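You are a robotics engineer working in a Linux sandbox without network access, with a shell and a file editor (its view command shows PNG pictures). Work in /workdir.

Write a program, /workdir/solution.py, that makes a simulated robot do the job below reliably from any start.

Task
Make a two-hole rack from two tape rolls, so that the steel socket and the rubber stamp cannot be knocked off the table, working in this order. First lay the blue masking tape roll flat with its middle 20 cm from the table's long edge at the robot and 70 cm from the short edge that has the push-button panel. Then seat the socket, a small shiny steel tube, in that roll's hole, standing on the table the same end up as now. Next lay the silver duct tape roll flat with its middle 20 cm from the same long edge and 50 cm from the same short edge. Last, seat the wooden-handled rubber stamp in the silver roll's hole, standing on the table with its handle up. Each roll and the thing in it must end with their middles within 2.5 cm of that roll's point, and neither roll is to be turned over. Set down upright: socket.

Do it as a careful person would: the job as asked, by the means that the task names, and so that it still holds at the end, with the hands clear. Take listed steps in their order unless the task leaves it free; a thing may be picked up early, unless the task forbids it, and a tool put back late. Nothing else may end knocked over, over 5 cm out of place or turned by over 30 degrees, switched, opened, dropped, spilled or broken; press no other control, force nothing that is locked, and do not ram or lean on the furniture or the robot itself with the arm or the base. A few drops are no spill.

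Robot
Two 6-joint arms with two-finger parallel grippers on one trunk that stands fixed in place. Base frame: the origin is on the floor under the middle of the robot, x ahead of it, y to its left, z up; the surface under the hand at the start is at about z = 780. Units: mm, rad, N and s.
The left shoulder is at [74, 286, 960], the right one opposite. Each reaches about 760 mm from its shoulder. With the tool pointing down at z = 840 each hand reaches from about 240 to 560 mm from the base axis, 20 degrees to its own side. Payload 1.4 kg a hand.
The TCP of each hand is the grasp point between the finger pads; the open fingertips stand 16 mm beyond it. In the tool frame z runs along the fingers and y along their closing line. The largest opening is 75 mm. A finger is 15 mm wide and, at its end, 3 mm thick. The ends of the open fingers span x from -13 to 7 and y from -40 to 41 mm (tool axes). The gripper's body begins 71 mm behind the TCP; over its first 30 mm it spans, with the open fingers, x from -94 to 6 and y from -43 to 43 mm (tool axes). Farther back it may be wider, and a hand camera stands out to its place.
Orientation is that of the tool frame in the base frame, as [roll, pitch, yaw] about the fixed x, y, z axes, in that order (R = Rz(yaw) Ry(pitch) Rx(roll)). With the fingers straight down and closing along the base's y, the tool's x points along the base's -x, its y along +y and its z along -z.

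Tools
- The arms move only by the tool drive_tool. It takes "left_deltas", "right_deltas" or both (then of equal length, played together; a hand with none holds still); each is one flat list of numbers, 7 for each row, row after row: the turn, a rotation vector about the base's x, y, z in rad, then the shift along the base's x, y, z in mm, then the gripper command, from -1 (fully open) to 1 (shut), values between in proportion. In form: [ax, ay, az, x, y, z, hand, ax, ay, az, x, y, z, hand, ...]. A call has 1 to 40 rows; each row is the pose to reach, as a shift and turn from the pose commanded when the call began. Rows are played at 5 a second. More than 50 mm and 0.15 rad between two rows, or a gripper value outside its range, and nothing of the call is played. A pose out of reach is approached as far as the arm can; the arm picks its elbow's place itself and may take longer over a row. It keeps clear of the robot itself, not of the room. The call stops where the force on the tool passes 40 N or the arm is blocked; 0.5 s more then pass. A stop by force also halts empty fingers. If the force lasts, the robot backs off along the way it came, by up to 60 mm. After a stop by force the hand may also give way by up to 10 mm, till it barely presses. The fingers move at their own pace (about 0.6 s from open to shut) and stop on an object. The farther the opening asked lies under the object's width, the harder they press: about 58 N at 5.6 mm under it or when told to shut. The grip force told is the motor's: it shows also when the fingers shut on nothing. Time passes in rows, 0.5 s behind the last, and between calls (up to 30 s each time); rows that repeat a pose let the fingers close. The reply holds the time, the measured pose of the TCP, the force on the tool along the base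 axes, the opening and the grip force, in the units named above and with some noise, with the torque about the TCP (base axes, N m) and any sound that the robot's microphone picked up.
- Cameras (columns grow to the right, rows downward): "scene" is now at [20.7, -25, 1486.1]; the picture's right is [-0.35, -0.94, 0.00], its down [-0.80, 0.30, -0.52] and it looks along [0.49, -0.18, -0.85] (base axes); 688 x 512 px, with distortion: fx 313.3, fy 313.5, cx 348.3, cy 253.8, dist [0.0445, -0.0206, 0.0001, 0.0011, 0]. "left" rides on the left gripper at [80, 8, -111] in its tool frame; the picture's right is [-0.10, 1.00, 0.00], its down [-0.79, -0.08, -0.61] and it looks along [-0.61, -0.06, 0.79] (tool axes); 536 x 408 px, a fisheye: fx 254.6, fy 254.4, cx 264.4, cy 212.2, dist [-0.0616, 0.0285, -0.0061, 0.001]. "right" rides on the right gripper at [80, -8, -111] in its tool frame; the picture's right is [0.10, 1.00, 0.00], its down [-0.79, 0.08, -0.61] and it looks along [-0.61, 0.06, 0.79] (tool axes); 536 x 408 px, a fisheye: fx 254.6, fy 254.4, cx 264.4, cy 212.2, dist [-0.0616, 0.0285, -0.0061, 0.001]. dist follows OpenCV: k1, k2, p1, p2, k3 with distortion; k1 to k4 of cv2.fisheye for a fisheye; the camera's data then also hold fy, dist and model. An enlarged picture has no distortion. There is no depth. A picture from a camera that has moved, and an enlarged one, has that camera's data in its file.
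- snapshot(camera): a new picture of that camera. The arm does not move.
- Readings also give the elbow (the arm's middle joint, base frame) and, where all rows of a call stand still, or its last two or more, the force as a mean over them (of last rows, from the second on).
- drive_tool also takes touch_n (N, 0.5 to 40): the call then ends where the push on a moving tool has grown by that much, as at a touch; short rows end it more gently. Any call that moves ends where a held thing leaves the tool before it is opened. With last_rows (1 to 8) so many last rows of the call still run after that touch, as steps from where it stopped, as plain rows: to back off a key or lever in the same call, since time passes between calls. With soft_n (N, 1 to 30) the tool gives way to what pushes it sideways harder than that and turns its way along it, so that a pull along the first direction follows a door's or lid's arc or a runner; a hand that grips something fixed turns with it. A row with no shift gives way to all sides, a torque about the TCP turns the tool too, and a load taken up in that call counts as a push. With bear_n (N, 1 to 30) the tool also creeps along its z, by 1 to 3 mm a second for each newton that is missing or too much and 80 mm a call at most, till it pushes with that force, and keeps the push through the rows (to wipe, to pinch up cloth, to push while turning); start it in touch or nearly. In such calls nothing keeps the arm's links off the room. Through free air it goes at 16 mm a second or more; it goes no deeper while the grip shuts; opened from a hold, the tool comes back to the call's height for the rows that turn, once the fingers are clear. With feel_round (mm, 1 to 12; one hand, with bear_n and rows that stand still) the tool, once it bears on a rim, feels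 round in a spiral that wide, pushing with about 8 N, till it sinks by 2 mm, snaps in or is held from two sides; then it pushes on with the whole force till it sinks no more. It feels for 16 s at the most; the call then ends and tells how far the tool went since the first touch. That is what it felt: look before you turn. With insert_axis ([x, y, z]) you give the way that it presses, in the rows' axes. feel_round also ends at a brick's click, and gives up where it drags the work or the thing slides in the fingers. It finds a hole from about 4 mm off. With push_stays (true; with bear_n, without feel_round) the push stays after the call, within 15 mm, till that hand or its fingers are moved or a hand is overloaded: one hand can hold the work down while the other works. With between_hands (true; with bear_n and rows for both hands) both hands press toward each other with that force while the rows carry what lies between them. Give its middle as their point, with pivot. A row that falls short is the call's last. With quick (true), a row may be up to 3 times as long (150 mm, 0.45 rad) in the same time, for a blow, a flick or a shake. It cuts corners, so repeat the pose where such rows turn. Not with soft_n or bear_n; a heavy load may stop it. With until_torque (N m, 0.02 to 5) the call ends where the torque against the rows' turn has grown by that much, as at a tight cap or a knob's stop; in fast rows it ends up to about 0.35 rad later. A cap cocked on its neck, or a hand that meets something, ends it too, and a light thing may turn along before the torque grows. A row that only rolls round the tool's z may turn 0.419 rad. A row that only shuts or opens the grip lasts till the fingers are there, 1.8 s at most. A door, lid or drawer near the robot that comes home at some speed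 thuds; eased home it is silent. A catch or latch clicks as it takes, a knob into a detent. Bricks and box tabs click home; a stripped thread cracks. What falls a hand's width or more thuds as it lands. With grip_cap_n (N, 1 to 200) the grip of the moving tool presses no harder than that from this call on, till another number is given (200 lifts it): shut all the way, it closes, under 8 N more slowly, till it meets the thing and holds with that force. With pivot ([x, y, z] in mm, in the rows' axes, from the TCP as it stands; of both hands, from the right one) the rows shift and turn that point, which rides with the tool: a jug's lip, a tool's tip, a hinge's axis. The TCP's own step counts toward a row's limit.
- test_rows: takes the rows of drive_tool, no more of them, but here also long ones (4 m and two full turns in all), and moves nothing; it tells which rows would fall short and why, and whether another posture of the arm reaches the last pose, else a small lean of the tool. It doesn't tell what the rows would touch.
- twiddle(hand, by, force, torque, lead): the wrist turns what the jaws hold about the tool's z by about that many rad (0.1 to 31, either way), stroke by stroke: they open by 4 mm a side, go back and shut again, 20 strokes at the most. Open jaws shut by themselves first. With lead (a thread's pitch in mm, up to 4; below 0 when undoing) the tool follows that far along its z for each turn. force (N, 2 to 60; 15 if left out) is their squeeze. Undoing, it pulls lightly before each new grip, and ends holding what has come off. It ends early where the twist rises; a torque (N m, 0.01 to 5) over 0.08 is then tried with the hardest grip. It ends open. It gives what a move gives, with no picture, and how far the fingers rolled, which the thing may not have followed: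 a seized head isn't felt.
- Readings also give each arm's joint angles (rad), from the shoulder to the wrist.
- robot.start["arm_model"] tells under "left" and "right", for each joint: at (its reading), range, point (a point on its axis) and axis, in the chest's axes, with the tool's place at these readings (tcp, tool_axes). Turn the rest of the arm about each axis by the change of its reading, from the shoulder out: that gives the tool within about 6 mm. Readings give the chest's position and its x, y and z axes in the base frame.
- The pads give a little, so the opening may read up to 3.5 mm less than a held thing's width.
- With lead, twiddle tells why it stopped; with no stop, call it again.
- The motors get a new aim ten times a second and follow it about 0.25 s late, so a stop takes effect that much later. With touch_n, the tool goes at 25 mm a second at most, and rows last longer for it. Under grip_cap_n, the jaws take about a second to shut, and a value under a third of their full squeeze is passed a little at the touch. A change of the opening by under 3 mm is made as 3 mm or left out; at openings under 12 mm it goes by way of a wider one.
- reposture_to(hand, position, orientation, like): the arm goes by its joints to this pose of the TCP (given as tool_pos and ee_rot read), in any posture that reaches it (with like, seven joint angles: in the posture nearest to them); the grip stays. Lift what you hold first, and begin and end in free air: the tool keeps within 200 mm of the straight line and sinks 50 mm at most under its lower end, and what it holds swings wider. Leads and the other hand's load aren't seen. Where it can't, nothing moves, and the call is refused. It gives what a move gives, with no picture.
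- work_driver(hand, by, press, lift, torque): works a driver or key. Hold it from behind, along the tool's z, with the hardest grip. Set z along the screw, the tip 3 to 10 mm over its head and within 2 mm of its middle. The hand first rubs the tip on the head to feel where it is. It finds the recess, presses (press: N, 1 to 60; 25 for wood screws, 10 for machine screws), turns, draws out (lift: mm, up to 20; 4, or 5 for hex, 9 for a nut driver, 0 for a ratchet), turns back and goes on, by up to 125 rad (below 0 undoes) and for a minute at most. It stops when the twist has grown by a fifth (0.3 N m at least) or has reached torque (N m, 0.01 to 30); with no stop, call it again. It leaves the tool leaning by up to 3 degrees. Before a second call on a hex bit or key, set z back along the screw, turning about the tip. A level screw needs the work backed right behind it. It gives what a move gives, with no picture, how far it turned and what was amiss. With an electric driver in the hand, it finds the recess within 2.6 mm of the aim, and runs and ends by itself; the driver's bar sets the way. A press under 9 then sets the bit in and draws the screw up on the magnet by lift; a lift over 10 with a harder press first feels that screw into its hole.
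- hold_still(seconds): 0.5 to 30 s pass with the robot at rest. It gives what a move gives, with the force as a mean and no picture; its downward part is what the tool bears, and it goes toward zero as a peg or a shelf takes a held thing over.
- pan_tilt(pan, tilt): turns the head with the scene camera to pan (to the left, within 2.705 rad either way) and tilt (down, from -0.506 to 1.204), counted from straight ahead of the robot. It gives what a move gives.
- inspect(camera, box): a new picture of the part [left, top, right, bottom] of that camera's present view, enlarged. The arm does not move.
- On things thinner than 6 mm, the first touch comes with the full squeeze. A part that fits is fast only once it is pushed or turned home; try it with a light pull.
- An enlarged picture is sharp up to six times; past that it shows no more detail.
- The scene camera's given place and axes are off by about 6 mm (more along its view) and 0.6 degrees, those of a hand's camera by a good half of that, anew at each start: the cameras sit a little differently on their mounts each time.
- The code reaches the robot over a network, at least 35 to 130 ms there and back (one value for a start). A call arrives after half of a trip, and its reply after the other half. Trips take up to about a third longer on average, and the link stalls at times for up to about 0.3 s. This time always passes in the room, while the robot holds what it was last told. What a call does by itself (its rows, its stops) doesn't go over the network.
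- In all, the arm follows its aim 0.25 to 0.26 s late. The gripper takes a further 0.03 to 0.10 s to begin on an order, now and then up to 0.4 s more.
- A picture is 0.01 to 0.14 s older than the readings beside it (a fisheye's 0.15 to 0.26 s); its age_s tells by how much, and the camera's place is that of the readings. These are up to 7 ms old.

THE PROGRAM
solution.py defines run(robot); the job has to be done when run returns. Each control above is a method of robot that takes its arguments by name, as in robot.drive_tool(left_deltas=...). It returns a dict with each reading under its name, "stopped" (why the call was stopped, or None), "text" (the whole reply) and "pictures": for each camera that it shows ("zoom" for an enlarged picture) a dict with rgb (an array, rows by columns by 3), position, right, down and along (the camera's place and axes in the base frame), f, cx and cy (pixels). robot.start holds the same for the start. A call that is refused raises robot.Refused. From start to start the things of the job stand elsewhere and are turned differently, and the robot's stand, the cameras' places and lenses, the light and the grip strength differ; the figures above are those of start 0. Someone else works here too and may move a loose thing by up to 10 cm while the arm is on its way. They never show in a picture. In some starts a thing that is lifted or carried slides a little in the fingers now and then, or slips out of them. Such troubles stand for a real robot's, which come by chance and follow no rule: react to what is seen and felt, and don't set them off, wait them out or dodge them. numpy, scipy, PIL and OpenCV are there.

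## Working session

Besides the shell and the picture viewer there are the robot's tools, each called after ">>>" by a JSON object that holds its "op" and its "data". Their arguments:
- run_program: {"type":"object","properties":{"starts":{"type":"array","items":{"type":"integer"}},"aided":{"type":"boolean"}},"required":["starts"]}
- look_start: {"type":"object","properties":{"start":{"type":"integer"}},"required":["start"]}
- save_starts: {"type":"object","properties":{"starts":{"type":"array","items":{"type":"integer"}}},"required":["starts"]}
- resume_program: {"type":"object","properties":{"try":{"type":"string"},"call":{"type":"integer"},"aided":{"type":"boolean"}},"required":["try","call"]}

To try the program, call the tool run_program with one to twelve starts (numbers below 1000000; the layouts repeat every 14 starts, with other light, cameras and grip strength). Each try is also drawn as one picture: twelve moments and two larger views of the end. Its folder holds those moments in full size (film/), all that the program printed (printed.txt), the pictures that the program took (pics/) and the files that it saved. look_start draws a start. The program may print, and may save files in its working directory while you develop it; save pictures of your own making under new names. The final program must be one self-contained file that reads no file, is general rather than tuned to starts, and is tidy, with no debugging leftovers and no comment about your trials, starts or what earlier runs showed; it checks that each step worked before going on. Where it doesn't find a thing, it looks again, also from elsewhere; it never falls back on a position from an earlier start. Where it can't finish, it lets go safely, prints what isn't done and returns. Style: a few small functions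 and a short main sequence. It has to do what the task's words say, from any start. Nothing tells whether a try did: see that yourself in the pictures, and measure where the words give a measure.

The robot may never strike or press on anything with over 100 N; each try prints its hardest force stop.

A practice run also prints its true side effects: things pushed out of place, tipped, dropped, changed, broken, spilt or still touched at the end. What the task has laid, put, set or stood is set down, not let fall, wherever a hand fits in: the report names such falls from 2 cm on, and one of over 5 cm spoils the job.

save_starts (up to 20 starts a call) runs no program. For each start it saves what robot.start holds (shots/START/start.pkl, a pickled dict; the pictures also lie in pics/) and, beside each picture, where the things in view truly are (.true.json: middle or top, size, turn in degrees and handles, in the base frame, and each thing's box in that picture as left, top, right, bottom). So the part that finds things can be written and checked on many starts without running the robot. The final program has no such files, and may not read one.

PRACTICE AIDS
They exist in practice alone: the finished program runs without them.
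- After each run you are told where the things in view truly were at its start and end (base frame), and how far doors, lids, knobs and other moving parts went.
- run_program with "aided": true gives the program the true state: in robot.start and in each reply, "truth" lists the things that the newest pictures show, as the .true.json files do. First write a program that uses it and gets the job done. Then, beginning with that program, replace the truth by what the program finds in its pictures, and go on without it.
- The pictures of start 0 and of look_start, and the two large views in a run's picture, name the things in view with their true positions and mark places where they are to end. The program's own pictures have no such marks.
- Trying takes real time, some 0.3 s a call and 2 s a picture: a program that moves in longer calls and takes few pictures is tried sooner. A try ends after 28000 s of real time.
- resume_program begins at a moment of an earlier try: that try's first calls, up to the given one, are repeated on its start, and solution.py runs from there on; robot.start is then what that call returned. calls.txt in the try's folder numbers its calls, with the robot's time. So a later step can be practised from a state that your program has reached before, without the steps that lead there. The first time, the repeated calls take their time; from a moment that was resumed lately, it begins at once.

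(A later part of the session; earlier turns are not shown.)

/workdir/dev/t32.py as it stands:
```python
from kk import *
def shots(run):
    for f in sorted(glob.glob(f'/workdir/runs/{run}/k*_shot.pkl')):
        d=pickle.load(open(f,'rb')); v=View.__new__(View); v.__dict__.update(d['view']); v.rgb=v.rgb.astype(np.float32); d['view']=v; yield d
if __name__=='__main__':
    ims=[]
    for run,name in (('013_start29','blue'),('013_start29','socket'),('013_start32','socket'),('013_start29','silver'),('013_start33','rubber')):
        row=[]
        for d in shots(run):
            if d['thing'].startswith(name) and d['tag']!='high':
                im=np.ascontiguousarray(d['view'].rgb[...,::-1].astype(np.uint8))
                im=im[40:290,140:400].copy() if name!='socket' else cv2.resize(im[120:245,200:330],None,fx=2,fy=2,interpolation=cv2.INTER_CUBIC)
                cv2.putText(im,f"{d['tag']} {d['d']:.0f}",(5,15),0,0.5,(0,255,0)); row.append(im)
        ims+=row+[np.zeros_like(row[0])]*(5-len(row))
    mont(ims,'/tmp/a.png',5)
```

```bash
cd /workdir; wc -l dev/clean.py; sed -n 1,420p dev/clean.py
```

```text
831 dev/clean.py
"""Makes a two-hole rack from two tape rolls and seats the socket and the stamp in it.

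The head camera gives a top-down map of the table. Each hand picture is matched against the
speckles of that map, which tells where the hand truly is. Units: mm and rad.
"""
from collections import namedtuple
from contextlib import suppress
from itertools import product

import cv2
import numpy as np
from numpy.linalg import inv, norm
from scipy import ndimage, stats
from scipy.optimize import least_squares
from scipy.spatial.transform import Rotation

TABLE = 780.0
UP = np.array([0.0, 0.0, 1.0])
MAP_X, MAP_Y = (150, 1000), (-600, 720)

Thing = namedtuple("Thing", "name radius height grip_height grip_width")
BLUE = Thing("blue masking tape roll", 56, 25, 21, 18)
SILVER = Thing("silver duct tape roll", 57.5, 48, 34, 19.5)
SOCKET = Thing("socket", 9.2, 28, 22, 18)
STAMP = Thing("rubber stamp", 33, 78, 61, 31)
CLEARANCE = 30  # how high over the bare table a thing is carried
HOLE, CORE = 38, 41  # inner and outer radius of a roll's card core
STAMP_BALLS = np.array([*product((-26, 26), (-9.5, 9.5), (5.5, 14), [4.7]),  # x, y, z, radius: the stamp's hull
                        (0, 0, 59, 16.3), (0, 0, 73.5, 3)])
FROM_EDGES = {BLUE: (200, 700), SILVER: (200, 500)}  # from the long edge and from the panel's edge
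SEATS = {SOCKET: BLUE, STAMP: SILVER}
ORDER = (BLUE, SOCKET, SILVER, STAMP)

Scene = namedtuple("Scene", "top places points boxes")


class Trouble(Exception):
    """A step did not go as it should."""


# ---------------------------------------------------------------- poses and pictures

def pose(position=(0, 0, 0), rotation=np.eye(3)):
    matrix = np.eye(4)
    matrix[:3, :3], matrix[:3, 3] = rotation, position
    return matrix


def turned(vector):
    return Rotation.from_rotvec(vector).as_matrix()


def nudged(frame, shift=(0, 0, 0), turn=(0, 0, 0)):
    """The frame, shifted and turned about its own origin, both in base axes."""
    return pose(frame[:3, 3] + shift, turned(turn) @ frame[:3, :3])


def between(start, end):
    """The shift and the turn that nudge one frame onto another."""
    return np.array([end[:3, 3] - start[:3, 3], Rotation.from_matrix(end[:3, :3] @ start[:3, :3].T).as_rotvec()])


def apply(frame, points):
    return points @ frame[:3, :3].T + frame[:3, 3]


def plane(xs, ys, height=0.0):
    """A grid of points, 1 mm apart, at a height over the table."""
    x, y = np.mgrid[xs[0]:xs[1], ys[0]:ys[1]]
    return np.dstack([x, y, np.full(x.shape, TABLE + height)])


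def compass(count):
    """Level unit vectors all round."""
    angles = np.arange(count) * 2 * np.pi / count
    return np.c_[np.cos(angles), np.sin(angles), 0 * angles]


class View:
    """A picture together with its camera."""

    def __init__(self, picture):
        axes = np.array([picture[key] for key in ("right", "down", "along")], float).T
        self.pose = pose(picture["position"], Rotation.from_matrix(axes).as_matrix())
        self.rgb = picture["rgb"].astype(np.float32)
        self.size = np.array(self.rgb.shape[1::-1])
        self.focal = np.array([picture["f"], picture.get("fy", picture["f"])])
        self.centre = np.array([picture["cx"], picture["cy"]])
        self.fisheye = [*picture["dist"][::-1], 1] if picture.get("model") == "fisheye" else None

    def project(self, points):
        local = apply(inv(self.pose), points)
        side = np.maximum(norm(local[..., :2], axis=-1, keepdims=True), 1e-9)
        angle = np.minimum(np.arctan2(side, local[..., 2:]), 1.5)
        radius = angle * np.polyval(self.fisheye, angle ** 2) if self.fisheye else np.tan(angle)
        return local[..., :2] / side * radius * self.focal + self.centre

    def rays(self, pixels):
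        flat = (pixels - self.centre) / self.focal
        radius = np.maximum(norm(flat, axis=-1, keepdims=True), 1e-9)
        angle = np.arctan(radius)
        for _ in range(6 if self.fisheye else 0):
            angle = radius / np.polyval(self.fisheye, angle ** 2)
        local = np.concatenate([flat / radius * np.sin(angle), np.cos(angle)], -1)
        return local @ self.pose[:3, :3].T

    def on_plane(self, pixels, height=0.0):
        rays, eye = self.rays(pixels), self.pose[:3, 3]
        return eye + rays * (TABLE + height - eye[2]) / np.minimum(rays[..., 2:], -1e-3)

    def sample(self, points):
        """The colours seen at a grid of points; black outside the picture."""
        return cv2.remap(self.rgb, self.project(points).astype(np.float32), None, cv2.INTER_LINEAR)

    def balance(self, table_colours):
        """Scales the colours so that the bare table reads 1, 1, 1."""
        colours = table_colours.reshape(-1, 3)
        light = colours.sum(1)
        self.rgb /= np.median(colours[light >= np.median(light)], 0) + 1e-3


def chroma(rgb):
    """How much redder than green, and how much greener than blue, each pixel is."""
    red, green, blue = np.log(np.moveaxis(rgb, -1, 0) + 0.02)
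    return red - green, green - blue


def map_table(robot):
    """Joins enlarged head pictures into one view from straight above, about 1 mm a pixel."""
    head = View(robot.snapshot(camera="scene")["pictures"]["scene"])
    grid, total, weights = plane(MAP_X, MAP_Y), 0, 1e-6
    for xs, ys in product([(220, 530), (500, 1000)], [(-600, -140), (-180, 280), (240, 720)]):
        corners = head.project(np.array([[x, y, TABLE] for x in xs for y in ys]))
        low = np.clip(corners.min(0), 0, head.size - 60)
        box = np.r_[low, np.clip(corners.max(0), low + 60, head.size)].astype(int).tolist()
        tile = View(robot.inspect(camera="scene", box=box)["pictures"]["zoom"])
        pixels = tile.project(grid)
        weight = np.clip(np.minimum(pixels, tile.size - 1 - pixels).min(-1, keepdims=True) - 2, 0, 60)
        total, weights = total + tile.sample(grid) * weight, weights + weight
    x, y, z = head.pose[:3, 3]
    view = View(dict(rgb=total / weights, position=(x, y, z), right=(0, 1, 0), down=(1, 0, 0), along=-UP,
                     f=z - TABLE, cx=y - MAP_Y[0], cy=x - MAP_X[0]))
    view.balance(view.sample(plane((380, 580), (-350, 450))))
    return view


def speckles(rgb):
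    grey = np.log(rgb.mean(2) + 0.1 * np.percentile(rgb[::4, ::4], 90) + 1e-6).astype(np.float32)
    return np.clip(cv2.GaussianBlur(grey, (0, 0), 1) - cv2.GaussianBlur(grey, (0, 0), 4), -0.06, 0.06)


def summit(score):
    """Row and column of the highest score, between pixels; None if it lies on the border."""
    row, column = np.unravel_index(score.argmax(), score.shape)
    if not (0 < row < score.shape[0] - 1 and 0 < column < score.shape[1] - 1):
        return None
    before, at, after = np.array([score[row - 1:row + 2, column], score[row, column - 1:column + 2]]).T
    return (row, column) + (before - after) / (2 * (before - 2 * at + after) - 1e-9)


def match_patches(view, top, search, half=16):
    """Pairs of pixels: where a patch of the table is seen, and where the map expects it."""
    ground = view.on_plane(np.dstack(np.meshgrid(*map(np.arange, view.size))))
    seen, expected = speckles(view.rgb), speckles(top.sample(ground))
    eye, grey = view.pose[:3, 3], view.rgb.mean(2)
    usable = norm(ground - eye, axis=2) < 6 * (eye[2] - TABLE)
    usable &= ndimage.uniform_filter(1.0 * (grey < 0.3 * np.percentile(grey, 90)), 2 * half) < 0.05
    pairs = []
    for u, v in product(*(range(half + 3, n - half - 3, half) for n in view.size)):
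        if not usable[v, u]:
            continue
        left, upper = max(0, u - half - search), max(0, v - half - search)
        score = cv2.matchTemplate(expected[upper:v + half + search, left:u + half + search],
                                  seen[v - half:v + half, u - half:u + half], cv2.TM_CCOEFF_NORMED)
        peak = summit(score)
        if score.max() > 0.45 and peak is not None:
            pairs.append([(u, v), peak[::-1] + (left + half, upper + half)])
    return np.reshape(pairs, (-1, 2, 2)).transpose(1, 0, 2)


def register(view, top):
    """Corrects a hand picture's pose and colours by the table in it. Tells whether that worked."""
    guess, change = view.pose, np.zeros(6)

    def misses(change):
        view.pose = nudged(guess, change[:3], change[3:] / 200)
        return view.project(ground) - seen

    for search in (55, 10, 3):
        seen, expected = match_patches(view, top, search)
        if len(seen) < 20:
            return False
        if search > 10:  # keep the largest group of patches that are displaced alike
            apart = lambda points: norm(points[:, None] - points, axis=2)
            alike = apart(seen - expected) < 4 + 0.08 * apart(seen)
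            group = alike[alike.sum(1).argmax()]
            seen, expected = seen[group], expected[group]
        ground = view.on_plane(expected)
        change = least_squares(lambda c: np.r_[misses(c).ravel(), 0.02 * c], change, loss="cauchy",
                               f_scale=3 if search > 10 else 1).x
        good = norm(misses(change), axis=1) < 1.2
    if good.sum() < max(20, 0.5 * len(good)):
        return False
    view.balance(view.sample(ground[None, good]))
    return True


# ---------------------------------------------------------------- finding things

def edge_line(band):
    """Slope and offset of the line where the rows of a band of the map step up to the table."""
    band = cv2.GaussianBlur(band[..., 0], (0, 0), 1)
    bright = band > 0.75 * np.percentile(band, 85, axis=1, keepdims=True)
    steps = ndimage.binary_opening(bright, np.ones((1, 12))).argmax(1)
    rough = stats.siegelslopes(steps)[:2]
    return least_squares(lambda line: np.polyval(line, np.arange(len(steps))) - steps, rough, loss="cauchy").x


def roll_points(top):
    """Each roll's point, measured from the table's two edges."""
    slope, front = edge_line(top.sample(plane((MAP_X[0], 600), (-400, 450))).transpose(1, 0, 2))
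    front += MAP_X[0] + 400 * slope  # the long edge: x = front + slope * y
    first = int(front + 500 * slope) + 20
    lean, side = edge_line(top.sample(plane((first, first + 260), (300, MAP_Y[1])))[:, ::-1])
    side = MAP_Y[1] - 1 - side + lean * first  # the panel's edge: y = side - lean * x
    if abs(slope - lean) > 0.05:
        raise Trouble("the table's edges are not seen square to each other")
    return {roll: np.r_[np.linalg.solve([[1, -slope], [lean, 1]], [front + ahead, side - aside]), TABLE]
            for roll, (ahead, aside) in FROM_EDGES.items()}


def find_boxes(top):
    """Upright cylinders (x, y, top, radius) that cover the napkin boxes, found by their pink print."""
    grid = plane(MAP_X, MAP_Y)
    rgb = cv2.GaussianBlur(top.sample(grid), (0, 0), 1)
    warm, yellow = chroma(rgb)
    pink = ndimage.binary_opening((warm > 0.07) & (np.abs(yellow) < 0.6 * warm) & (rgb.mean(2) > 0.4), np.ones((4, 15)))
    covered = ndimage.maximum_filter1d(pink, 99, axis=0, origin=49)
    return np.array([[x, y, TABLE + 115, 10] for x, y, _ in grid[::12, ::12][covered[::12, ::12]]]).reshape(-1, 4)


def search_grid(near, height, margin):
    """The points to search at a height: round a place, or else all over the table."""
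    if near is None:
        return plane((200, 820), (-560, 560), height)
    x, y = near[:2].astype(int)
    return plane((x - margin, x + margin), (y - margin, y + margin), height)


def ring_mean(image, inner, outer, spin=0):
    """The mean of the image on a ring round each pixel, weighted by cos and sin of spin times the angle."""
    x, y = np.mgrid[-int(outer) - 1:int(outer) + 2, -int(outer) - 1:int(outer) + 2]
    ring = np.clip(np.minimum(np.hypot(x, y) - inner, outer - np.hypot(x, y)) + 0.5, 0, 1)
    kernel = ring / ring.sum() * np.exp(1j * spin * np.arctan2(y, x))
    filtered = lambda part, weights: cv2.filter2D(part.astype(np.float32), -1, weights.astype(np.float32))
    return filtered(image.real, kernel.real) + (filtered(image.imag, kernel.imag) if spin else 0)


def best_foot(score, grid, least):
    peak = summit(score)
    return None if peak is None or score.max() < least else np.r_[grid[0, 0, :2] + peak, TABLE]


def core_circle(view, roll, foot):
    """The foot and the radius that fit the outer edge of a roll's core best."""
    outward, radii = compass(90), np.arange(CORE - 6, CORE + 6, 0.1)
    rgb = view.sample(foot + roll.height * UP + outward[:, None] * radii[:, None])
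    edge = radii[ndimage.gaussian_filter1d(rgb[..., 2] - rgb[..., 0], 8, axis=1, order=1, mode="nearest").argmax(1)]
    x, y, radius = least_squares(lambda c: outward[:, :2] @ c[:2] + c[2] - edge, [0, 0, CORE], loss="cauchy",
                                 f_scale=0.4).x
    return foot + (x, y, 0), radius


def find_roll(view, roll, near=None):
    """A roll that lies flat, found by the brown ring of its core and the tape's colour round it."""
    grid = search_grid(near, roll.height, 90)
    yellow = chroma(view.sample(grid))[1]
    card = np.clip(yellow / 0.15, 0, 1)
    score = ring_mean(card, CORE - 3.5, CORE - 1) - ring_mean(card, CORE + 1, CORE + 4)
    blue = ring_mean(yellow < -0.25, CORE + 3, roll.radius - 3) > 0.3
    foot = best_foot(score * (blue == (roll is BLUE)), grid, 0.45)
    return None if foot is None else pose(core_circle(view, roll, foot)[0])


def find_socket(view, near=None):
    """The standing socket, found by the round edges of its upper rim and the dark hole in it."""
    grid = search_grid(near, SOCKET.height, 30)
    rgb = view.sample(grid)
    grey = cv2.GaussianBlur(np.log(rgb.mean(2) + 0.1), (0, 0), 0.7)
    dx, dy = np.gradient(grey)
    slope = dx + 1j * dy
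    score = ring_mean(slope ** 2 / (np.abs(slope) ** 2 + 0.03 ** 2), 6, 10, spin=2)
    if near is None:  # only bare table, which is pale and speckled, may lie round it
        score *= np.clip((ring_mean(grey, 12, 18) - ring_mean(grey, -1, 5.5)) / 0.25, 0, 1)
        clutter = (np.hypot(*chroma(cv2.GaussianBlur(rgb, (0, 0), 2))) > 0.05) | (rgb.mean(2) < 0.55)
        grain = ndimage.uniform_filter(np.abs(speckles(rgb)), 9)
        score *= np.clip(1 - 2 * ring_mean(clutter | (grain < 0.45 * np.median(grain[~clutter])), 11, 28), 0, 1)
    foot = best_foot(score, grid, 0.33 if near is None else 0.42)
    return None if foot is None else pose(foot)


def is_wood(rgb):
    warm, yellow = chroma(cv2.GaussianBlur(rgb, (0, 0), 1.2))
    return ndimage.binary_opening((warm - yellow / 2 > 0.045) & (warm > 0.12) & (yellow > 0.1), np.ones((3, 3)))


def wood_rays(view, near):
    """The rays that see the largest wooden patch, of all or of those near a point."""
    wood = is_wood(view.rgb)
    patches, pixels = ndimage.label(wood)[0][wood], np.argwhere(wood)[:, ::-1]
    rays, counted = view.rays(pixels), chroma(view.rgb)[1][wood] > 0.25
    if near is not None:
        counted &= norm(np.cross(rays, near - view.pose[:3, 3]), axis=1) < 40
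    sizes = np.bincount(patches, counted, 1)
    return rays[patches == sizes.argmax()] if sizes.max() > 100 else None


def hull_planes(rays):
    """Outward normals of planes through the eye that touch a bundle of rays all round."""
    axes = np.linalg.svd(rays.mean(0)[None])[2]
    ahead, around = axes[0] * np.sign(axes[0] @ rays[0]), compass(36)[:, :2] @ axes[1:]
    normals = around - (around @ rays.T / (rays @ ahead)).max(1)[:, None] * ahead
    return normals / norm(normals, axis=1, keepdims=True)


def fit_stamp(view, normals, foot, yaw):
    """Moves the standing stamp's model until it touches the planes. Returns how well it fits, and its pose."""
    placed = lambda change: pose(foot + (*change[:2], 0), turned((yaw + change[2] / 40) * UP))
    misses = lambda change: (normals @ (apply(placed(change), STAMP_BALLS[:, :3]) - view.pose[:3, 3]).T
                             + STAMP_BALLS[:, 3]).max(1)
    change = np.zeros(3)
    for scale in (5, 0.6):
        change = least_squares(lambda c: np.r_[scale * np.arcsinh(misses(c) / scale), 0.03 * c], change).x
    return np.mean(1 / (1 + (misses(change) / 1.5) ** 2)), placed(change)


def find_stamp(view, near=None):
    """The standing stamp, found by the outline of its wood."""
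    rays = wood_rays(view, None if near is None else near + 40 * UP)
    if rays is None:
        return None
    eye, ray = view.pose[:3, 3], rays.mean(0)
    foot = eye + ray * (TABLE + 35 - eye[2]) / ray[2] - 35 * UP if near is None else near
    share, place = max((fit_stamp(view, hull_planes(rays), foot, yaw) for yaw in np.arange(6) * np.pi / 6),
                       key=lambda fit: fit[0])
    return place if share > 0.4 else None


def find_seated_stamp(view, roll_foot):
    """The stamp that stands in a roll, found by its knob, which alone rises into the light."""
    grid = search_grid(roll_foot, STAMP.height - 12, 45)
    rgb = view.sample(grid)
    lit = is_wood(rgb) & (rgb[..., 0] > 0.42)
    foot = best_foot(ring_mean(lit, -1, 14) - ring_mean(lit, 17, 21), grid, 0.45)
    return pose(foot) if foot is not None and norm(foot - roll_foot) < 14 else None


def find(view, thing, near=None):
    """The pose of the middle of a thing's foot, or None."""
    if thing is STAMP:
        return find_stamp(view, near)
    return find_socket(view, near) if thing is SOCKET else find_roll(view, thing, near)


def survey(robot):
    """Maps the table and finds the things on it."""
    robot.pan_tilt(pan=0.1, tilt=0.92)
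    top = map_table(robot)
    silver = find_roll(top, SILVER)
    if silver is not None:  # the core's known size corrects the camera's height, and so the map's scale
        rim = TABLE + SILVER.height
        top.pose[2, 3] = rim + (top.pose[2, 3] - rim) * CORE / core_circle(top, SILVER, silver[:3, 3])[1]
    places = {roll: find(top, roll) for roll in FROM_EDGES}
    for thing, roll in SEATS.items():
        finder = find_socket if thing is SOCKET else find_seated_stamp
        seated = None if places[roll] is None else finder(top, places[roll][:3, 3])
        places[thing] = find(top, thing) if seated is None else seated
    return Scene(top, places, roll_points(top), find_boxes(top))


# ---------------------------------------------------------------- the arms

def fingertip_offset(views, tool):
    """How far the open fingertips are seen from their proper place, in tool axes; None if they are not made out."""
    light = np.max([view.rgb.max(2) / np.percentile(view.rgb.max(2), 80) for view in views], 0)
    patches = ndimage.label(light < 0.4)[0]
    tips = []
    for side in (patches[-90:-30, 20:60], patches[-90:-30, -60:-20]):
        pixels = np.argwhere(patches == np.bincount(side.ravel(), side.ravel() > 0).argmax())[:, ::-1]
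        tips.append(pixels[pixels[:, 1] < pixels[:, 1].min() + 6].mean(0))
    rays = views[-1].rays(np.array(tips)) @ tool[:3, :3]
    rays /= rays[:, 2:]
    tips = apply(inv(tool), views[-1].pose[:3, 3]) + rays * 77.5 / (abs(rays[0, 1] - rays[1, 1]) + 1e-6)
    offset = tips.mean(0) - (6.3, 0, 14)
    return offset if norm(offset) < 25 and abs(tips[0, 0] - tips[1, 0]) < 3 else None


class Arm:
    """One arm. Its poses are true ones: the readings, corrected by its last hand picture."""

    def __init__(self, robot, side):
        self.robot, self.side = robot, side
        model = robot.start["arm_model"][side]
        self.live = np.any(model["axis"], axis=1)
        self.zero, self.limits, self.axes, self.points = (
            np.array(model[key], float)[self.live] for key in ("at", "range", "axis", "point"))
        self.points += robot.start["chest position"]
        self.rest = pose(np.add(model["tcp"], robot.start["chest position"]),
                         Rotation.from_matrix(np.transpose(model["tool_axes"])).as_matrix())
        self.outward = np.sign(self.points[0, 1])
        self.error, self.lean, self.command, self.parked = np.zeros((2, 3)), np.zeros(6), -1, False
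        self.read(robot.start)
        self.mount = inv(self.reading) @ View(robot.start["pictures"][side]).pose

    def read(self, reply):
        value = lambda name: reply[f"{self.side}_{name}"]
        self.reading = pose(value("tool_pos"), Rotation.from_euler("xyz", value("ee_rot")).as_matrix())
        self.joints = self.inverse(self.reading, np.array(value("joint angles"))[self.live])[0]
        self.width = value("grip_width")
```

```bash
cd /workdir; sed -n 420,900p dev/clean.py
```

```text
    @property
    def tool(self):
        return nudged(self.reading, *self.error)

    def forward(self, joints):
        """The tool's pose at these joint angles, and its Jacobian (turns count 200 mm a rad)."""
        link, axes, points = np.eye(4), [], []
        for axis, point, turn in zip(self.axes, self.points, turned(self.axes * (joints - self.zero)[:, None])):
            axes.append(link[:3, :3] @ axis)
            points.append(apply(link, point))
            link = link @ pose(point - turn @ point, turn)
        tool = link @ self.rest
        return tool, np.c_[np.cross(axes, tool[:3, 3] - points), 200 * np.array(axes)].T

    def inverse(self, target, joints, margin=0.0):
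        """The joint angles for a pose, sought from the given ones, and by how much they miss it."""
        for _ in range(30):
            tool, jacobian = self.forward(joints)
            miss = (between(tool, target) * [[1], [200]]).ravel()
            if norm(miss) < 0.05:
                break
            step = np.linalg.solve(jacobian.T @ jacobian + 25 * np.eye(6), jacobian.T @ miss)
            joints = np.clip(joints + step / max(1, np.abs(step).max() / 0.4), *(self.limits + (margin, -margin)).T)
        return joints, norm(miss)

    def facing(self, point, tilt, swing=0.0):
        """The tool at a point, its fingers tilted from straight down away from the shoulder."""
        x, y, _ = point - self.points[0]
        return pose(point, turned((np.arctan2(y, x) + swing) * UP) @ turned((0, np.pi - tilt, 0)))

    def reaches(self, tool, spare):
        """Whether the arm reaches a pose with its joints off their stops and some length to spare."""
        outward = tool[:3, 3] - self.points[1]
        seed = np.array([np.arctan2(outward[1], outward[0]), *self.zero[1:5], 0])
        return self.inverse(nudged(tool, spare * outward / norm(outward)), seed, 0.1)[1] < 1

    def drive(self, rows):
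        reply = self.robot.drive_tool(**{f"{self.side}_deltas": [
            float(value) for shift, turn in rows for value in (*turn, *shift, self.command)]})
        self.read(reply)
        if reply["stopped"]:
            self.lean = np.zeros(6)
            raise Trouble(f"the {self.side} arm was stopped: {reply['stopped']}")

    def steps(self, start, end, pace):
        """Joint angles from start to end, close enough together for one row each."""
        shift, turn = norm(between(self.forward(start)[0], self.forward(end)[0]), axis=1)
        if shift <= pace and turn <= 0.1:
            return [end]
        return self.steps(start, (start + end) / 2, pace) + self.steps((start + end) / 2, end, pace)

    def aim(self, joints):
        """The pose to command for these joint angles, with each joint led by its friction."""
        reach = norm((self.forward(joints)[0][:3, 3] - self.points[0])[:2])
        return self.forward(joints + self.lean * (3.5, 0.022 * reach, 4.5, 2.5, 4.5, 4.5) / 1000)[0]

    def follow(self, targets, pace=28):
        """Moves the tool through the poses, or as near to them as it reaches."""
        path, self.parked = [self.joints], False
        for target in targets:
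            path += self.steps(path[-1], self.inverse(nudged(target, *-self.error), path[-1])[0], pace)
        for first in range(0, len(path) - 1, 39):
            origin, rows = self.aim(path[first]), []
            for before, joints in zip(path[first:first + 39], path[first + 1:]):
                self.lean = np.where(np.abs(joints - before) > 0.0015, np.sign(joints - before), self.lean)
                rows.append(between(origin, self.aim(joints)))
            self.drive(rows + rows[-1:])

    def settle(self, target):
        """Moves the tool to a pose, and again while it is off."""
        for _ in range(4):
            self.follow([target], pace=20)
            miss = norm(between(self.tool, target) * [[1], [80]])
            if miss < 2.5:
                break
        if miss > 12:
            raise Trouble(f"the {self.side} hand does not get to its place")

    def grip(self, opening):
        self.command = 1 - 2 * min(opening, 75) / 75
        self.drive([np.zeros((2, 3))] * 2)

    def hover(self, x, y, height, tilt):
        """Takes the hand to a place high over the table, with y counted towards its own side."""
        self.follow([self.facing(np.array([x, y * self.outward, TABLE + height]), tilt)])

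    def park(self):
        """Takes the hand up and out to the side, clear of the head camera's view."""
        if not self.parked:
            self.error = np.zeros((2, 3))
            self.hover(380, 300, 240, 0.3)
            self.hover(150, 590, 240, 0.2)
            self.parked = True

    def calibrate(self):
        """Finds where the hand camera sits, from the open fingertips seen against changing ground."""
        views = []
        self.grip(75)
        for x in (330, 390, 450, 290):
            self.hover(x, 280, 220, 0.1)
            views.append(View(self.robot.inspect(camera=self.side, box=[170, 130, 366, 250])["pictures"]["zoom"]))
            offset = fingertip_offset(views, self.reading) if len(views) > 1 else None
            if offset is not None:
                self.mount = nudged(self.mount, -offset)
                break

    def picture(self):
        view = View(self.robot.snapshot(camera=self.side)["pictures"][self.side])
        view.balance(view.rgb[20:130, 150:-150])
        view.pose = self.tool @ self.mount
        return view

    def look(self, top):
        """Takes a hand picture and learns from it where the tool truly is. Later pictures may show too little table."""
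        view = self.picture()
        if register(view, top):
            self.error = between(self.reading, view.pose @ inv(self.mount))
        elif not self.error.any():
            raise Trouble(f"the {self.side} hand camera does not recognise the table")
        view.pose = self.tool @ self.mount
        return view


# ---------------------------------------------------------------- planning

def footprint(thing, foot):
    """Upright cylinders (x, y, top, radius) that cover a thing."""
    if thing in SEATS:
        return np.array([[*foot[:2], TABLE + thing.height, thing.radius]])
    wall = foot + thing.height * UP + compass(20) * (HOLE + thing.radius) / 2
    return np.c_[wall, np.full(len(wall), 10)]


def obstacles(scene, thing):
    others = [footprint(other, place[:3, 3]) for other, place in scene.places.items()
              if other is not thing and place is not None]
    return np.vstack([scene.boxes, *others])


def hand_parts(tool, opening):
    """Upright cylinders (x, y, bottom, radius) that cover the hand; the fingertips come first."""
    half = opening / 2
    balls = np.array([(-3, side * (half + out), z, radius) for out, z, radius in ((3, 6, 10), (6, -30, 15), (12, -80, 22))
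                      for side in (-1, 1)] + [(80, 0, -111, 20), (45, 0, -135, 25), (-55, 0, -95, 42), (0, 0, -180, 45)])
    return np.c_[apply(tool, balls[:, :3]) - balls[:, 3:] * UP, balls[:, 3]]


def gaps(parts, things):
    """For each standing thing the smallest gap, sideways or upward, to the moving parts."""
    sideways = norm(parts[:, None, :2] - things[:, :2], axis=2) - parts[:, None, 3] - things[:, 3]
    return np.maximum(sideways, parts[:, None, 2] - things[:, 2]).min(0)


def backed_off(tool, share=1.0):
    """The tool on its way to or from a grasp."""
    return nudged(tool, share * (32 * UP - 45 * tool[:3, 2]))


def grasp_pose(arm, thing, foot, tilt, swing, side):
    """The tool round a thing. A roll is taken by its wall on the given side, with the fingers' ends at its middle."""
    tool = arm.facing(foot + thing.grip_height * UP, tilt, swing)
    across = tool[:3, 1]
    return nudged(tool, across * side * (HOLE + thing.radius) / 2 - abs(side) * 12 * np.tan(tilt) * np.cross(across, UP))


def rating(arm, tool, opening, things):
    """How good a grasp pose is: room round the hand counts, and reach to spare."""
    way = [hand_parts(backed_off(tool, share), opening) for share in (0, 0.5, 1)]
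    room = min(gaps(np.vstack(way), things).min(initial=25), way[0][4:, 2].min() - TABLE)
    for spare in (20, 5):
        if arm.reaches(tool, spare) and arm.reaches(nudged(tool, 70 * UP), spare):
            return room + spare / 2
    return -np.inf


def plan(arms, scene, thing, goal):
    """The best arm, and its poses for taking a thing and for setting it down at the goal."""
    things, options = obstacles(scene, thing), []
    for arm, tilt, side in product(arms, np.radians([15, 25, 35, 45, 52, 58, 64]), (0,) if thing in SEATS else (-1, 1)):
        ends = []
        for foot in (scene.places[thing][:3, 3], goal):
            tools = {swing: grasp_pose(arm, thing, foot, tilt, swing, side) for swing in (0, -0.25, 0.25, -0.5, 0.5)}
            ends.append(max(((rating(arm, tool, thing.grip_width + 26, things) - 8 * abs(swing), tool)
                             for swing, tool in tools.items()), key=lambda end: end[0]))
        (first, taking), (second, setting) = ends
        options.append((min(first, second) + 0.2 * (first + second) - 12 * abs(tilt - 0.4), arm, taking, setting))
    score, *best = max(options, key=lambda option: option[0])
    if not np.isfinite(score):
        raise Trouble(f"the {thing.name} is out of reach")
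    return best


def standing(tool, held, foot):
    """The tool's pose, turned as little as can be, that stands what it holds upright at a foot."""
    thing = tool @ held
    axis = np.cross(thing[:3, 2], UP)
    turn = axis / (norm(axis) + 1e-9) * np.arctan2(norm(axis), thing[2, 2])
    return pose(foot, turned(turn) @ thing[:3, :3]) @ inv(held)


# ---------------------------------------------------------------- handling

class Load:
    """A thing in an arm's fingers: its pose in the tool's frame when gripped, and how far it has slid down since."""

    def __init__(self, arm, thing, place):
        self.arm, self.thing, self.held, self.slid = arm, thing, inv(arm.tool) @ place, 0
        self.feel()
        self.looks = self.near_side(0, 0)

    def feel(self):
        if not 0.5 * self.thing.grip_width < self.arm.width < self.thing.grip_width + 8:
            raise Trouble(f"the fingers do not hold the {self.thing.name}")

    def near_side(self, below, margin):
        """The level edges that the hand camera sees on an upright strip along the thing."""
        depth, half, above = (min(self.thing.radius, 12), 6, 5) if self.thing in SEATS else (self.thing.radius, 20, 12)
        toward = apply(inv(self.held), self.arm.mount[:3, 3]) * (1, 1, 0)
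        toward /= norm(toward)
        up, side = np.mgrid[-2 - below:self.thing.height + above + margin, -half - margin:half + margin + 1][..., None]
        strip = apply(self.arm.tool @ self.held, 0.85 * depth * toward + up * UP + side * np.cross(toward, UP))
        return np.gradient(cv2.GaussianBlur(np.log(self.arm.picture().sample(strip) + 0.06), (0, 0), 0.8), axis=0)

    def check(self):
        """Feels that the thing is still held, and sees how far it has slid."""
        self.feel()
        likeness = cv2.matchTemplate(self.near_side(24, 2), self.looks, cv2.TM_CCOEFF_NORMED).max(1)[::-1]
        self.slid = 0 if likeness[:5].max() > 0.5 else 1.2 * max(0, likeness.argmax() - 2)

    def over(self, tool, height):
        """The pose that holds the thing so much higher than the given pose would, had it not slid."""
        return nudged(tool, (height + self.slid) * UP)


def refind(view, thing, foot):
    place = find(view, thing, foot)
    if place is None or norm(place[:3, 3] - foot) > 12:
        raise Trouble(f"the {thing.name} is no longer where it was")
    return place


def take(arm, scene, thing, grasp):
    """Grips a thing, looking for it twice more on the way."""
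    mapped = scene.places[thing][:3, 3]
    arm.grip(thing.grip_width + 30)
    arm.follow([backed_off(grasp, 2.6), backed_off(grasp, 1.2)])
    for share in (0.5, 0):
        place = refind(arm.look(scene.top), thing, mapped)
        arm.settle(backed_off(nudged(grasp, place[:3, 3] - mapped), share))
    arm.grip(0)
    swung = None if thing in SEATS else find(arm.look(scene.top), thing, mapped)  # a roll may swing as it is gripped
    return Load(arm, thing, place if swung is None else swung)


def lift(load):
    """Lifts a thing off the table. One that slides down to the fingertips has to be gripped anew."""
    load.arm.settle(nudged(load.arm.tool, CLEARANCE * UP))
    load.check()
    if load.slid > 8:
        raise Trouble(f"the {load.thing.name} slid in the fingers")


def carry(load, scene, setting):
    """Brings the thing over its goal: low as far as the way is free, then just clear of all that is on it."""
    arm, thing, things = load.arm, load.thing, obstacles(scene, load.thing)
    start = nudged(arm.tool, (TABLE - (arm.tool @ load.held)[2, 3]) * UP)
    way = between(start, setting)
    path = [nudged(start, *(share * way)) for share in np.linspace(0, 1, int(norm(way[0]) / 15) + 1)]
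    parts = [np.r_[hand_parts(tool, thing.grip_width),
                   footprint(thing, (tool @ load.held)[:3, 3]) - (0, 0, thing.height, 0)] for tool in path]
    room = lambda part, height: gaps(part + (0, 0, height, 0), things)
    wanted = np.clip(room(np.r_[parts[0], parts[-1]], 75) - 3, 0, 20)  # less where a tall thing stands close to an end
    heights = [next((h for h in range(CLEARANCE, 140, 5) if (room(part, h) >= wanted).all()), 140) for part in parts]
    low = next((i for i, height in enumerate(heights) if height > CLEARANCE), len(path))
    arm.follow([load.over(tool, CLEARANCE) for tool in path[1:low]])
    if low < len(path):
        rest = path[max(low - 1, 0):]
        arm.settle(load.over(rest[0], max(heights)))
        load.check()
        arm.follow([load.over(tool, max(heights)) for tool in rest])


def lower(arm, target):
    """Sinks towards a pose, and a little past it, until the hand no longer follows. Returns its height over it."""
    behind = 0
    while behind < 7 and arm.tool[2, 3] > target[2, 3] - 12:
        height = arm.tool[2, 3]
        arm.follow([nudged(target, (height - 5 - target[2, 3]) * UP)])
        behind = max(0, behind + 4 - (height - arm.tool[2, 3]))
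    height = arm.tool[2, 3] - target[2, 3]
    arm.drive([(behind * UP, np.zeros(3))])
    return height


def set_down(load, scene, setting, roll=None):
    """Stands the held thing at its goal. Where it meets a roll's rim, it is lifted and aimed anew."""
    arm = load.arm
    goal = foot = (setting @ load.held)[:3, 3]
    for aside in ((0, 0, 0), (0, 0, 0), *(3 * compass(4))):
        load.check()
        view = arm.look(scene.top)
        if roll:
            foot = refind(view, roll, goal)[:3, 3]
        target = standing(setting, load.held, foot + aside)
        arm.settle(load.over(target, 12 + (roll.height if roll else 0)))
        height = lower(arm, target)
        load.feel()
        if height < load.slid + 20:
            return
        arm.follow([nudged(arm.tool, 18 * UP)])
    raise Trouble(f"the {load.thing.name} does not come down on the table")


def bring(load, scene, tool, goal, roll=None):
    setting = standing(tool, load.held, goal)
    carry(load, scene, setting)
    set_down(load, scene, setting, roll)


def let_go(arm):
    """Opens the fingers, backs away and parks the arm."""
    with suppress(Trouble):
        arm.grip(max(arm.width, 20) + 16)
    tool = arm.tool
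    for target in (nudged(tool, 15 * UP), nudged(backed_off(tool), 15 * UP), backed_off(tool, 2.6)):
        with suppress(Trouble):
            arm.follow([target])
    arm.park()


def move(arms, scene, thing, goal, roll=None):
    """Takes a thing to a goal, which may be a roll's hole. If that fails, the thing is put back."""
    arm, taking, setting = plan(arms, scene, thing, goal)
    try:
        load = take(arm, scene, thing, taking)
        try:
            lift(load)
            bring(load, scene, setting, goal, roll)
        except Trouble:
            load.check()
            bring(load, scene, taking, scene.places[thing][:3, 3])
            raise
    finally:
        let_go(arm)


# ---------------------------------------------------------------- the job

def search(arms, top, thing):
    """Looks for a thing with the hand cameras, from places all over the table."""
    for arm in arms:
        for x, y in ((320, 370), (480, 370), (480, 200), (430, 60), (320, 120)):
            arm.hover(x, y, 175, 0.3)
            place = find(arm.look(top), thing)
            if place is not None:
                break
        arm.park()
        if place is not None:
            return place
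    raise Trouble(f"the {thing.name} is nowhere to be seen")


def is_done(scene, thing):
    """Whether a thing stands at its point. An empty roll is held to a closer limit, as more is to go in it."""
    roll = SEATS.get(thing, thing)
    off = {other: np.inf if place is None else norm(place[:3, 3] - scene.points[roll])
           for other, place in scene.places.items()}
    filled = any(off[other] < 20 for other in SEATS if SEATS[other] is roll)
    return off[thing] < (20 if filled else 10)


def free_spot(scene, thing):
    """The nearest place on the bare strip along the long edge where a thing is out of the way."""
    things = np.vstack([obstacles(scene, thing), *(footprint(roll, point) for roll, point in scene.points.items())])
    spots = [scene.points[BLUE] + (-115, y, 0) for y in range(-220, 520, 20)]
    return max(spots, key=lambda spot: gaps(np.array([[*spot, thing.radius]]), things).min(initial=40)
               - 0.03 * norm(spot - scene.places[thing][:3, 3]))


def do_step(arms, scene, thing):
    """Lays or seats a thing, or first clears away what stands in the way of that."""
    if scene.places[thing] is None:
        scene.places[thing] = search(arms, scene.top, thing)
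    roll = SEATS.get(thing)
    goal = scene.places[roll][:3, 3] if roll else scene.points[thing]
    for other, place in scene.places.items():
        if other not in (thing, roll) and place is not None:
            in_it = not roll and norm((place - scene.places[thing])[:3, 3]) < HOLE
            if in_it or norm(place[:3, 3] - goal) < (roll or thing).radius + other.radius - 5:
                return move(arms, scene, other, free_spot(scene, other))
    move(arms, scene, thing, goal, roll)


def run(robot):
    arms, undone = [Arm(robot, side) for side in ("left", "right")], ORDER
    for arm in arms:
        with suppress(Trouble, robot.Refused):
            arm.calibrate()
            arm.park()
    for rounds_left in range(14, -1, -1):
        try:
            for arm in arms:
                arm.park()
            scene = survey(robot)
            undone = [thing for thing in ORDER if not is_done(scene, thing)]
            if not undone or not rounds_left:
                break
            do_step(arms, scene, undone[0])
        except (Trouble, robot.Refused) as trouble:
            print(trouble)
    print("Not in place: " + ", ".join(thing.name for thing in undone) if undone else "The rack is complete.")
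```

```bash
cd /workdir; cat dev/debug.py; cat dev/slides.py; cat dev/t33.py; ls runs | tail -30
```

```text
# ================================================================ development only
import pickle as _pickle, time as _time, traceback as _tb
np.set_printoptions(precision=1, suppress=True, linewidth=200)
_NAMES = {BLUE: 'masking tape', SILVER: 'duct tape', SOCKET: 'socket', STAMP: 'rubber stamp'}
_S = dict(truth={}, n=0, time=0, log=[], calls=0)
def _note(*a):
    with open('notes.txt', 'a') as f: print(f"[{_S['calls']} t={_S['time']:.0f}]", *a, file=f)
def _truth(thing):
    t = _S['truth'].get(_NAMES[thing])
    return '' if t is None else f"true {t['centre']} tilt {t.get('tilt')} yaw {t.get('yaw')} z {t.get('foot_top_z')}"
def _fmt(m):
    if m is None: return 'None'
    return f"{m[:3,3]} tilt {np.degrees(np.arccos(np.clip(abs(m[2,2]),0,1))):.1f} head {np.degrees(np.arctan2(-m[0,1],m[1,1])):.0f}"
class _Robot:
    def __init__(s, r): s._r = r; s.start = r.start; s.Refused = r.Refused
    def __getattr__(s, name):
        def call(**k):
            r = getattr(s._r, name)(**k); _S['calls'] += 1
            _S['time'] = r.get('time', _S['time'])
            for t in r.get('truth') or []: _S['truth'][t['name']] = t
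            if r.get('stopped') or 'sound' in r.get('text', '') or 'heard' in r.get('text', ''):
                _note('STOP/SOUND', name, r.get('stopped'), [l for l in r['text'].split('\n') if not l.startswith(('left_', 'right_', 'chest', 'head', 'time'))])
            _S['last'] = r
            return r
        return call
def _wrap(owner, name, after):
    f = owner[name] if isinstance(owner, dict) else getattr(owner, name)
    def g(*a, **k):
        t = _time.process_time(); r = f(*a, **k); after(r, _time.process_time() - t, *a, **k); return r
    owner.__setitem__(name, g) if isinstance(owner, dict) else setattr(owner, name, g)
def _keep(kind, **k):
    _S['n'] += 1; _pickle.dump(dict(k, truth=dict(_S['truth'])), open(f"k{_S['n']:02d}_{kind}.pkl", 'wb')); return f"k{_S['n']:02d}"
def _pack(v):
    d = dict(v.__dict__); d['rgb'] = np.clip(d['rgb'] * 150, 0, 255).astype(np.uint8); return d
def _after_survey(r, dt, *a, **k):
    _note('SURVEY', _keep('survey', view=_pack(r.top), places={t.name: p for t, p in r.places.items()}, points=r.points and list(r.points.values()), boxes=r.boxes), f'{dt:.1f}s', 'points', r.points and [p[:2] for p in r.points.values()], 'eye', r.top.pose[:3, 3])
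    for t, p in r.places.items(): _note('   ', t.name, _fmt(p), _truth(t))
def _after_look(r, dt, arm, *a):
    _note('look', _keep('look', view=_pack(r), tool=arm.tool, width=arm.width), arm.side, _fmt(arm.tool), 'error', arm.error[0], np.degrees(arm.error[1]), 'w', arm.width, f'{dt:.1f}s')
def _after_follow(r, dt, arm, targets, **k):
    if not targets: return
    e = between(targets[-1], arm.tool)
    _note('  follow', arm.side, len(targets), _fmt(arm.tool), 'off', e[0], np.degrees(e[1]), 'F', _S['last'][arm.side + '_contact_force'], 'w', arm.width, _truth(_S['thing']) if arm.command > 0.9 else '')
def _after_find(r, dt, view, thing, near=None):
    if view.fisheye: _note('  find', thing.name, _fmt(r), 'near', near, _truth(thing), f'{dt:.1f}s')
_G = globals()
_wrap(_G, 'survey', _after_survey); _wrap(Arm, 'look', _after_look); _wrap(Arm, 'follow', _after_follow); _wrap(_G, 'find', _after_find)
_wrap(Arm, 'grip', lambda r, dt, arm, o: _note('  grip', o, arm.width, _S['last'][arm.side + '_grip_force'], _fmt(arm.tool)))
_wrap(_G, 'fingertip_offset', lambda r, dt, *a: _note('tips', r))
_wrap(_G, 'plan', lambda r, dt, arms, scene, thing, *a: _S.update(thing=thing) or _note('PLAN', thing.name, r[0].side, _fmt(r[1]), '->', _fmt(r[2]), f'{dt:.1f}s'))
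_wrap(_G, 'take', lambda r, dt, arm, scene, thing, *a: _note('TAKEN', thing.name, r.held[:3, 3], r.held[:3, 2] * 100))
_wrap(_G, 'lower', lambda r, dt, *a, **k: _note('LOWERED', r))
def _after_side(r, dt, load, below, margin):
    k = _keep('side', strip=r, thing=load.thing.name, below=below, held=load.held, mount=load.arm.mount, view=_pack(_S['pic']), tool=load.arm.tool)
    if below:
        s = cv2.matchTemplate(r, load.looks, cv2.TM_CCOEFF_NORMED).max(1)[::-1]
        _note('  SIDE', k, load.thing.name, f'zero {s[:5].max():.2f} best {s.max():.2f} at {s.argmax() - 2}', 'tool', load.arm.tool[:3, 3], _truth(load.thing))
_wrap(Arm, 'picture', lambda r, dt, *a: _S.update(pic=r))
_wrap(Load, 'near_side', _after_side)
_print = print
def print(*a, **k):
    _print(*a, **k)
    if 'file' not in k: _note('PRINT', *a)
_run = run
def run(robot):
    try: _run(_Robot(robot))
    except Exception: print(_tb.format_exc()[-1200:])
import re,sys,glob,numpy as np
np.set_printoptions(precision=0,suppress=True,linewidth=200)
num=lambda s:np.array([float(x) for x in re.findall(r'-?\d+\.?\d*',s)])
for f in sorted(glob.glob(f'runs/{sys.argv[1]}*/notes.txt'),key=lambda f:int(re.search(r'start(\d+)',f)[1])):
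    print('==',f[5:-10]); cur=None
    def flush():
        if cur and cur['d']:
            d=np.array(cur['d']); print('  ',cur['name'][:8].ljust(8),cur['plan'],'lift %3.0f'%(max(cur['z'])-780),'dz',d[0,2].round(),d[1:,2].min().round() if len(d)>1 else '',d[-1,2].round(),'tilt',max(cur['t']),'w',cur['w'][0],cur['w'][-1],'low',cur['low'],*cur['x'])
    for l in open(f):
        if ' PLAN ' in l:
            flush(); m=re.search(r'PLAN (.*) (left|right) .*?tilt (\S+)',l); cur=dict(name=m[1],plan=m[2][0]+m[3][:2],d=[],z=[],t=[],w=[],low=[],x=[])
        m=re.search(r'follow \w+ \d+ (\[.*?\]).* w (\S+) true (\[.*?\]) tilt (\d+).* z (\[.*?\])',l)
        if m and cur: cur['d'].append(num(m[3])-num(m[1])); cur['z'].append(num(m[5])[0]); cur['t'].append(int(m[4])); cur['w'].append(m[2])
        if 'LOWERED' in l: cur['low'].append(round(float(l.split()[-1])))
        if 'PRINT' in l and cur: cur['x'].append('| '+l.split('PRINT')[1].strip()[:90])
    flush()
from t32 import *
def front(view,thing,held,margin,half):
    eye=apply(inv(held),view.pose[:3,3])*(1,1,0); toward=eye/norm(eye)
    up,side=np.mgrid[-margin[0]:thing.height+margin[1],-half:half+1]
    rgb=view.sample(apply(held,toward*(thing.radius if thing is not STAMP else 12)*0.85+up[...,None]*UP+side[...,None]*np.cross(toward,UP)))
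    return np.gradient(cv2.GaussianBlur(np.log(rgb+10),(0,0),0.8),axis=0).astype(np.float32)
for run in ('013_start29','013_start30','013_start32','013_start33','013_start34'):
    out=''
    for d in shots(run):
        thing=[t for t in ORDER if t.name==d['thing']][0]
        if d['tag']=='grip':
            half=6 if thing in SEATS else 20
            ref=front(d['view'],thing,d['held'],(2,5 if thing in SEATS else 12),half); out+='\n  '+thing.name[:6]; continue
        now=front(d['view'],thing,d['held'],(2+35,(5 if thing in SEATS else 12)+5),half+2)
        s=cv2.matchTemplate(now,ref,cv2.TM_CCOEFF_NORMED).max(1); k=s.argmax(); far=np.abs(np.arange(len(s))-k)>4
        out+=f" | {d['tag'][0]}{d['d']:3.0f} -> {35-k:3d} {s[k]:.2f} ({s[far].max():.2f}) z{s[33:38].max():.2f}"
    print(run,out)
012_start37
013_start29
013_start30
013_start32
013_start33
013_start34
014_start27
014_start31
014_start38
014_start39
014_start40
014_start41
014_start42
014_start43
014_start44
014_start45
014_start46
014_start47
015_start39
015_start40
015_start42
015_start46
015_start47
015_start48
015_start49
015_start50
015_start51
015_start52
015_start53
015_start54
```

```bash
cd /workdir; python3 dev/slides.py 015 2>&1 | grep -i stamp | head -80
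```

```text
(no output)
```

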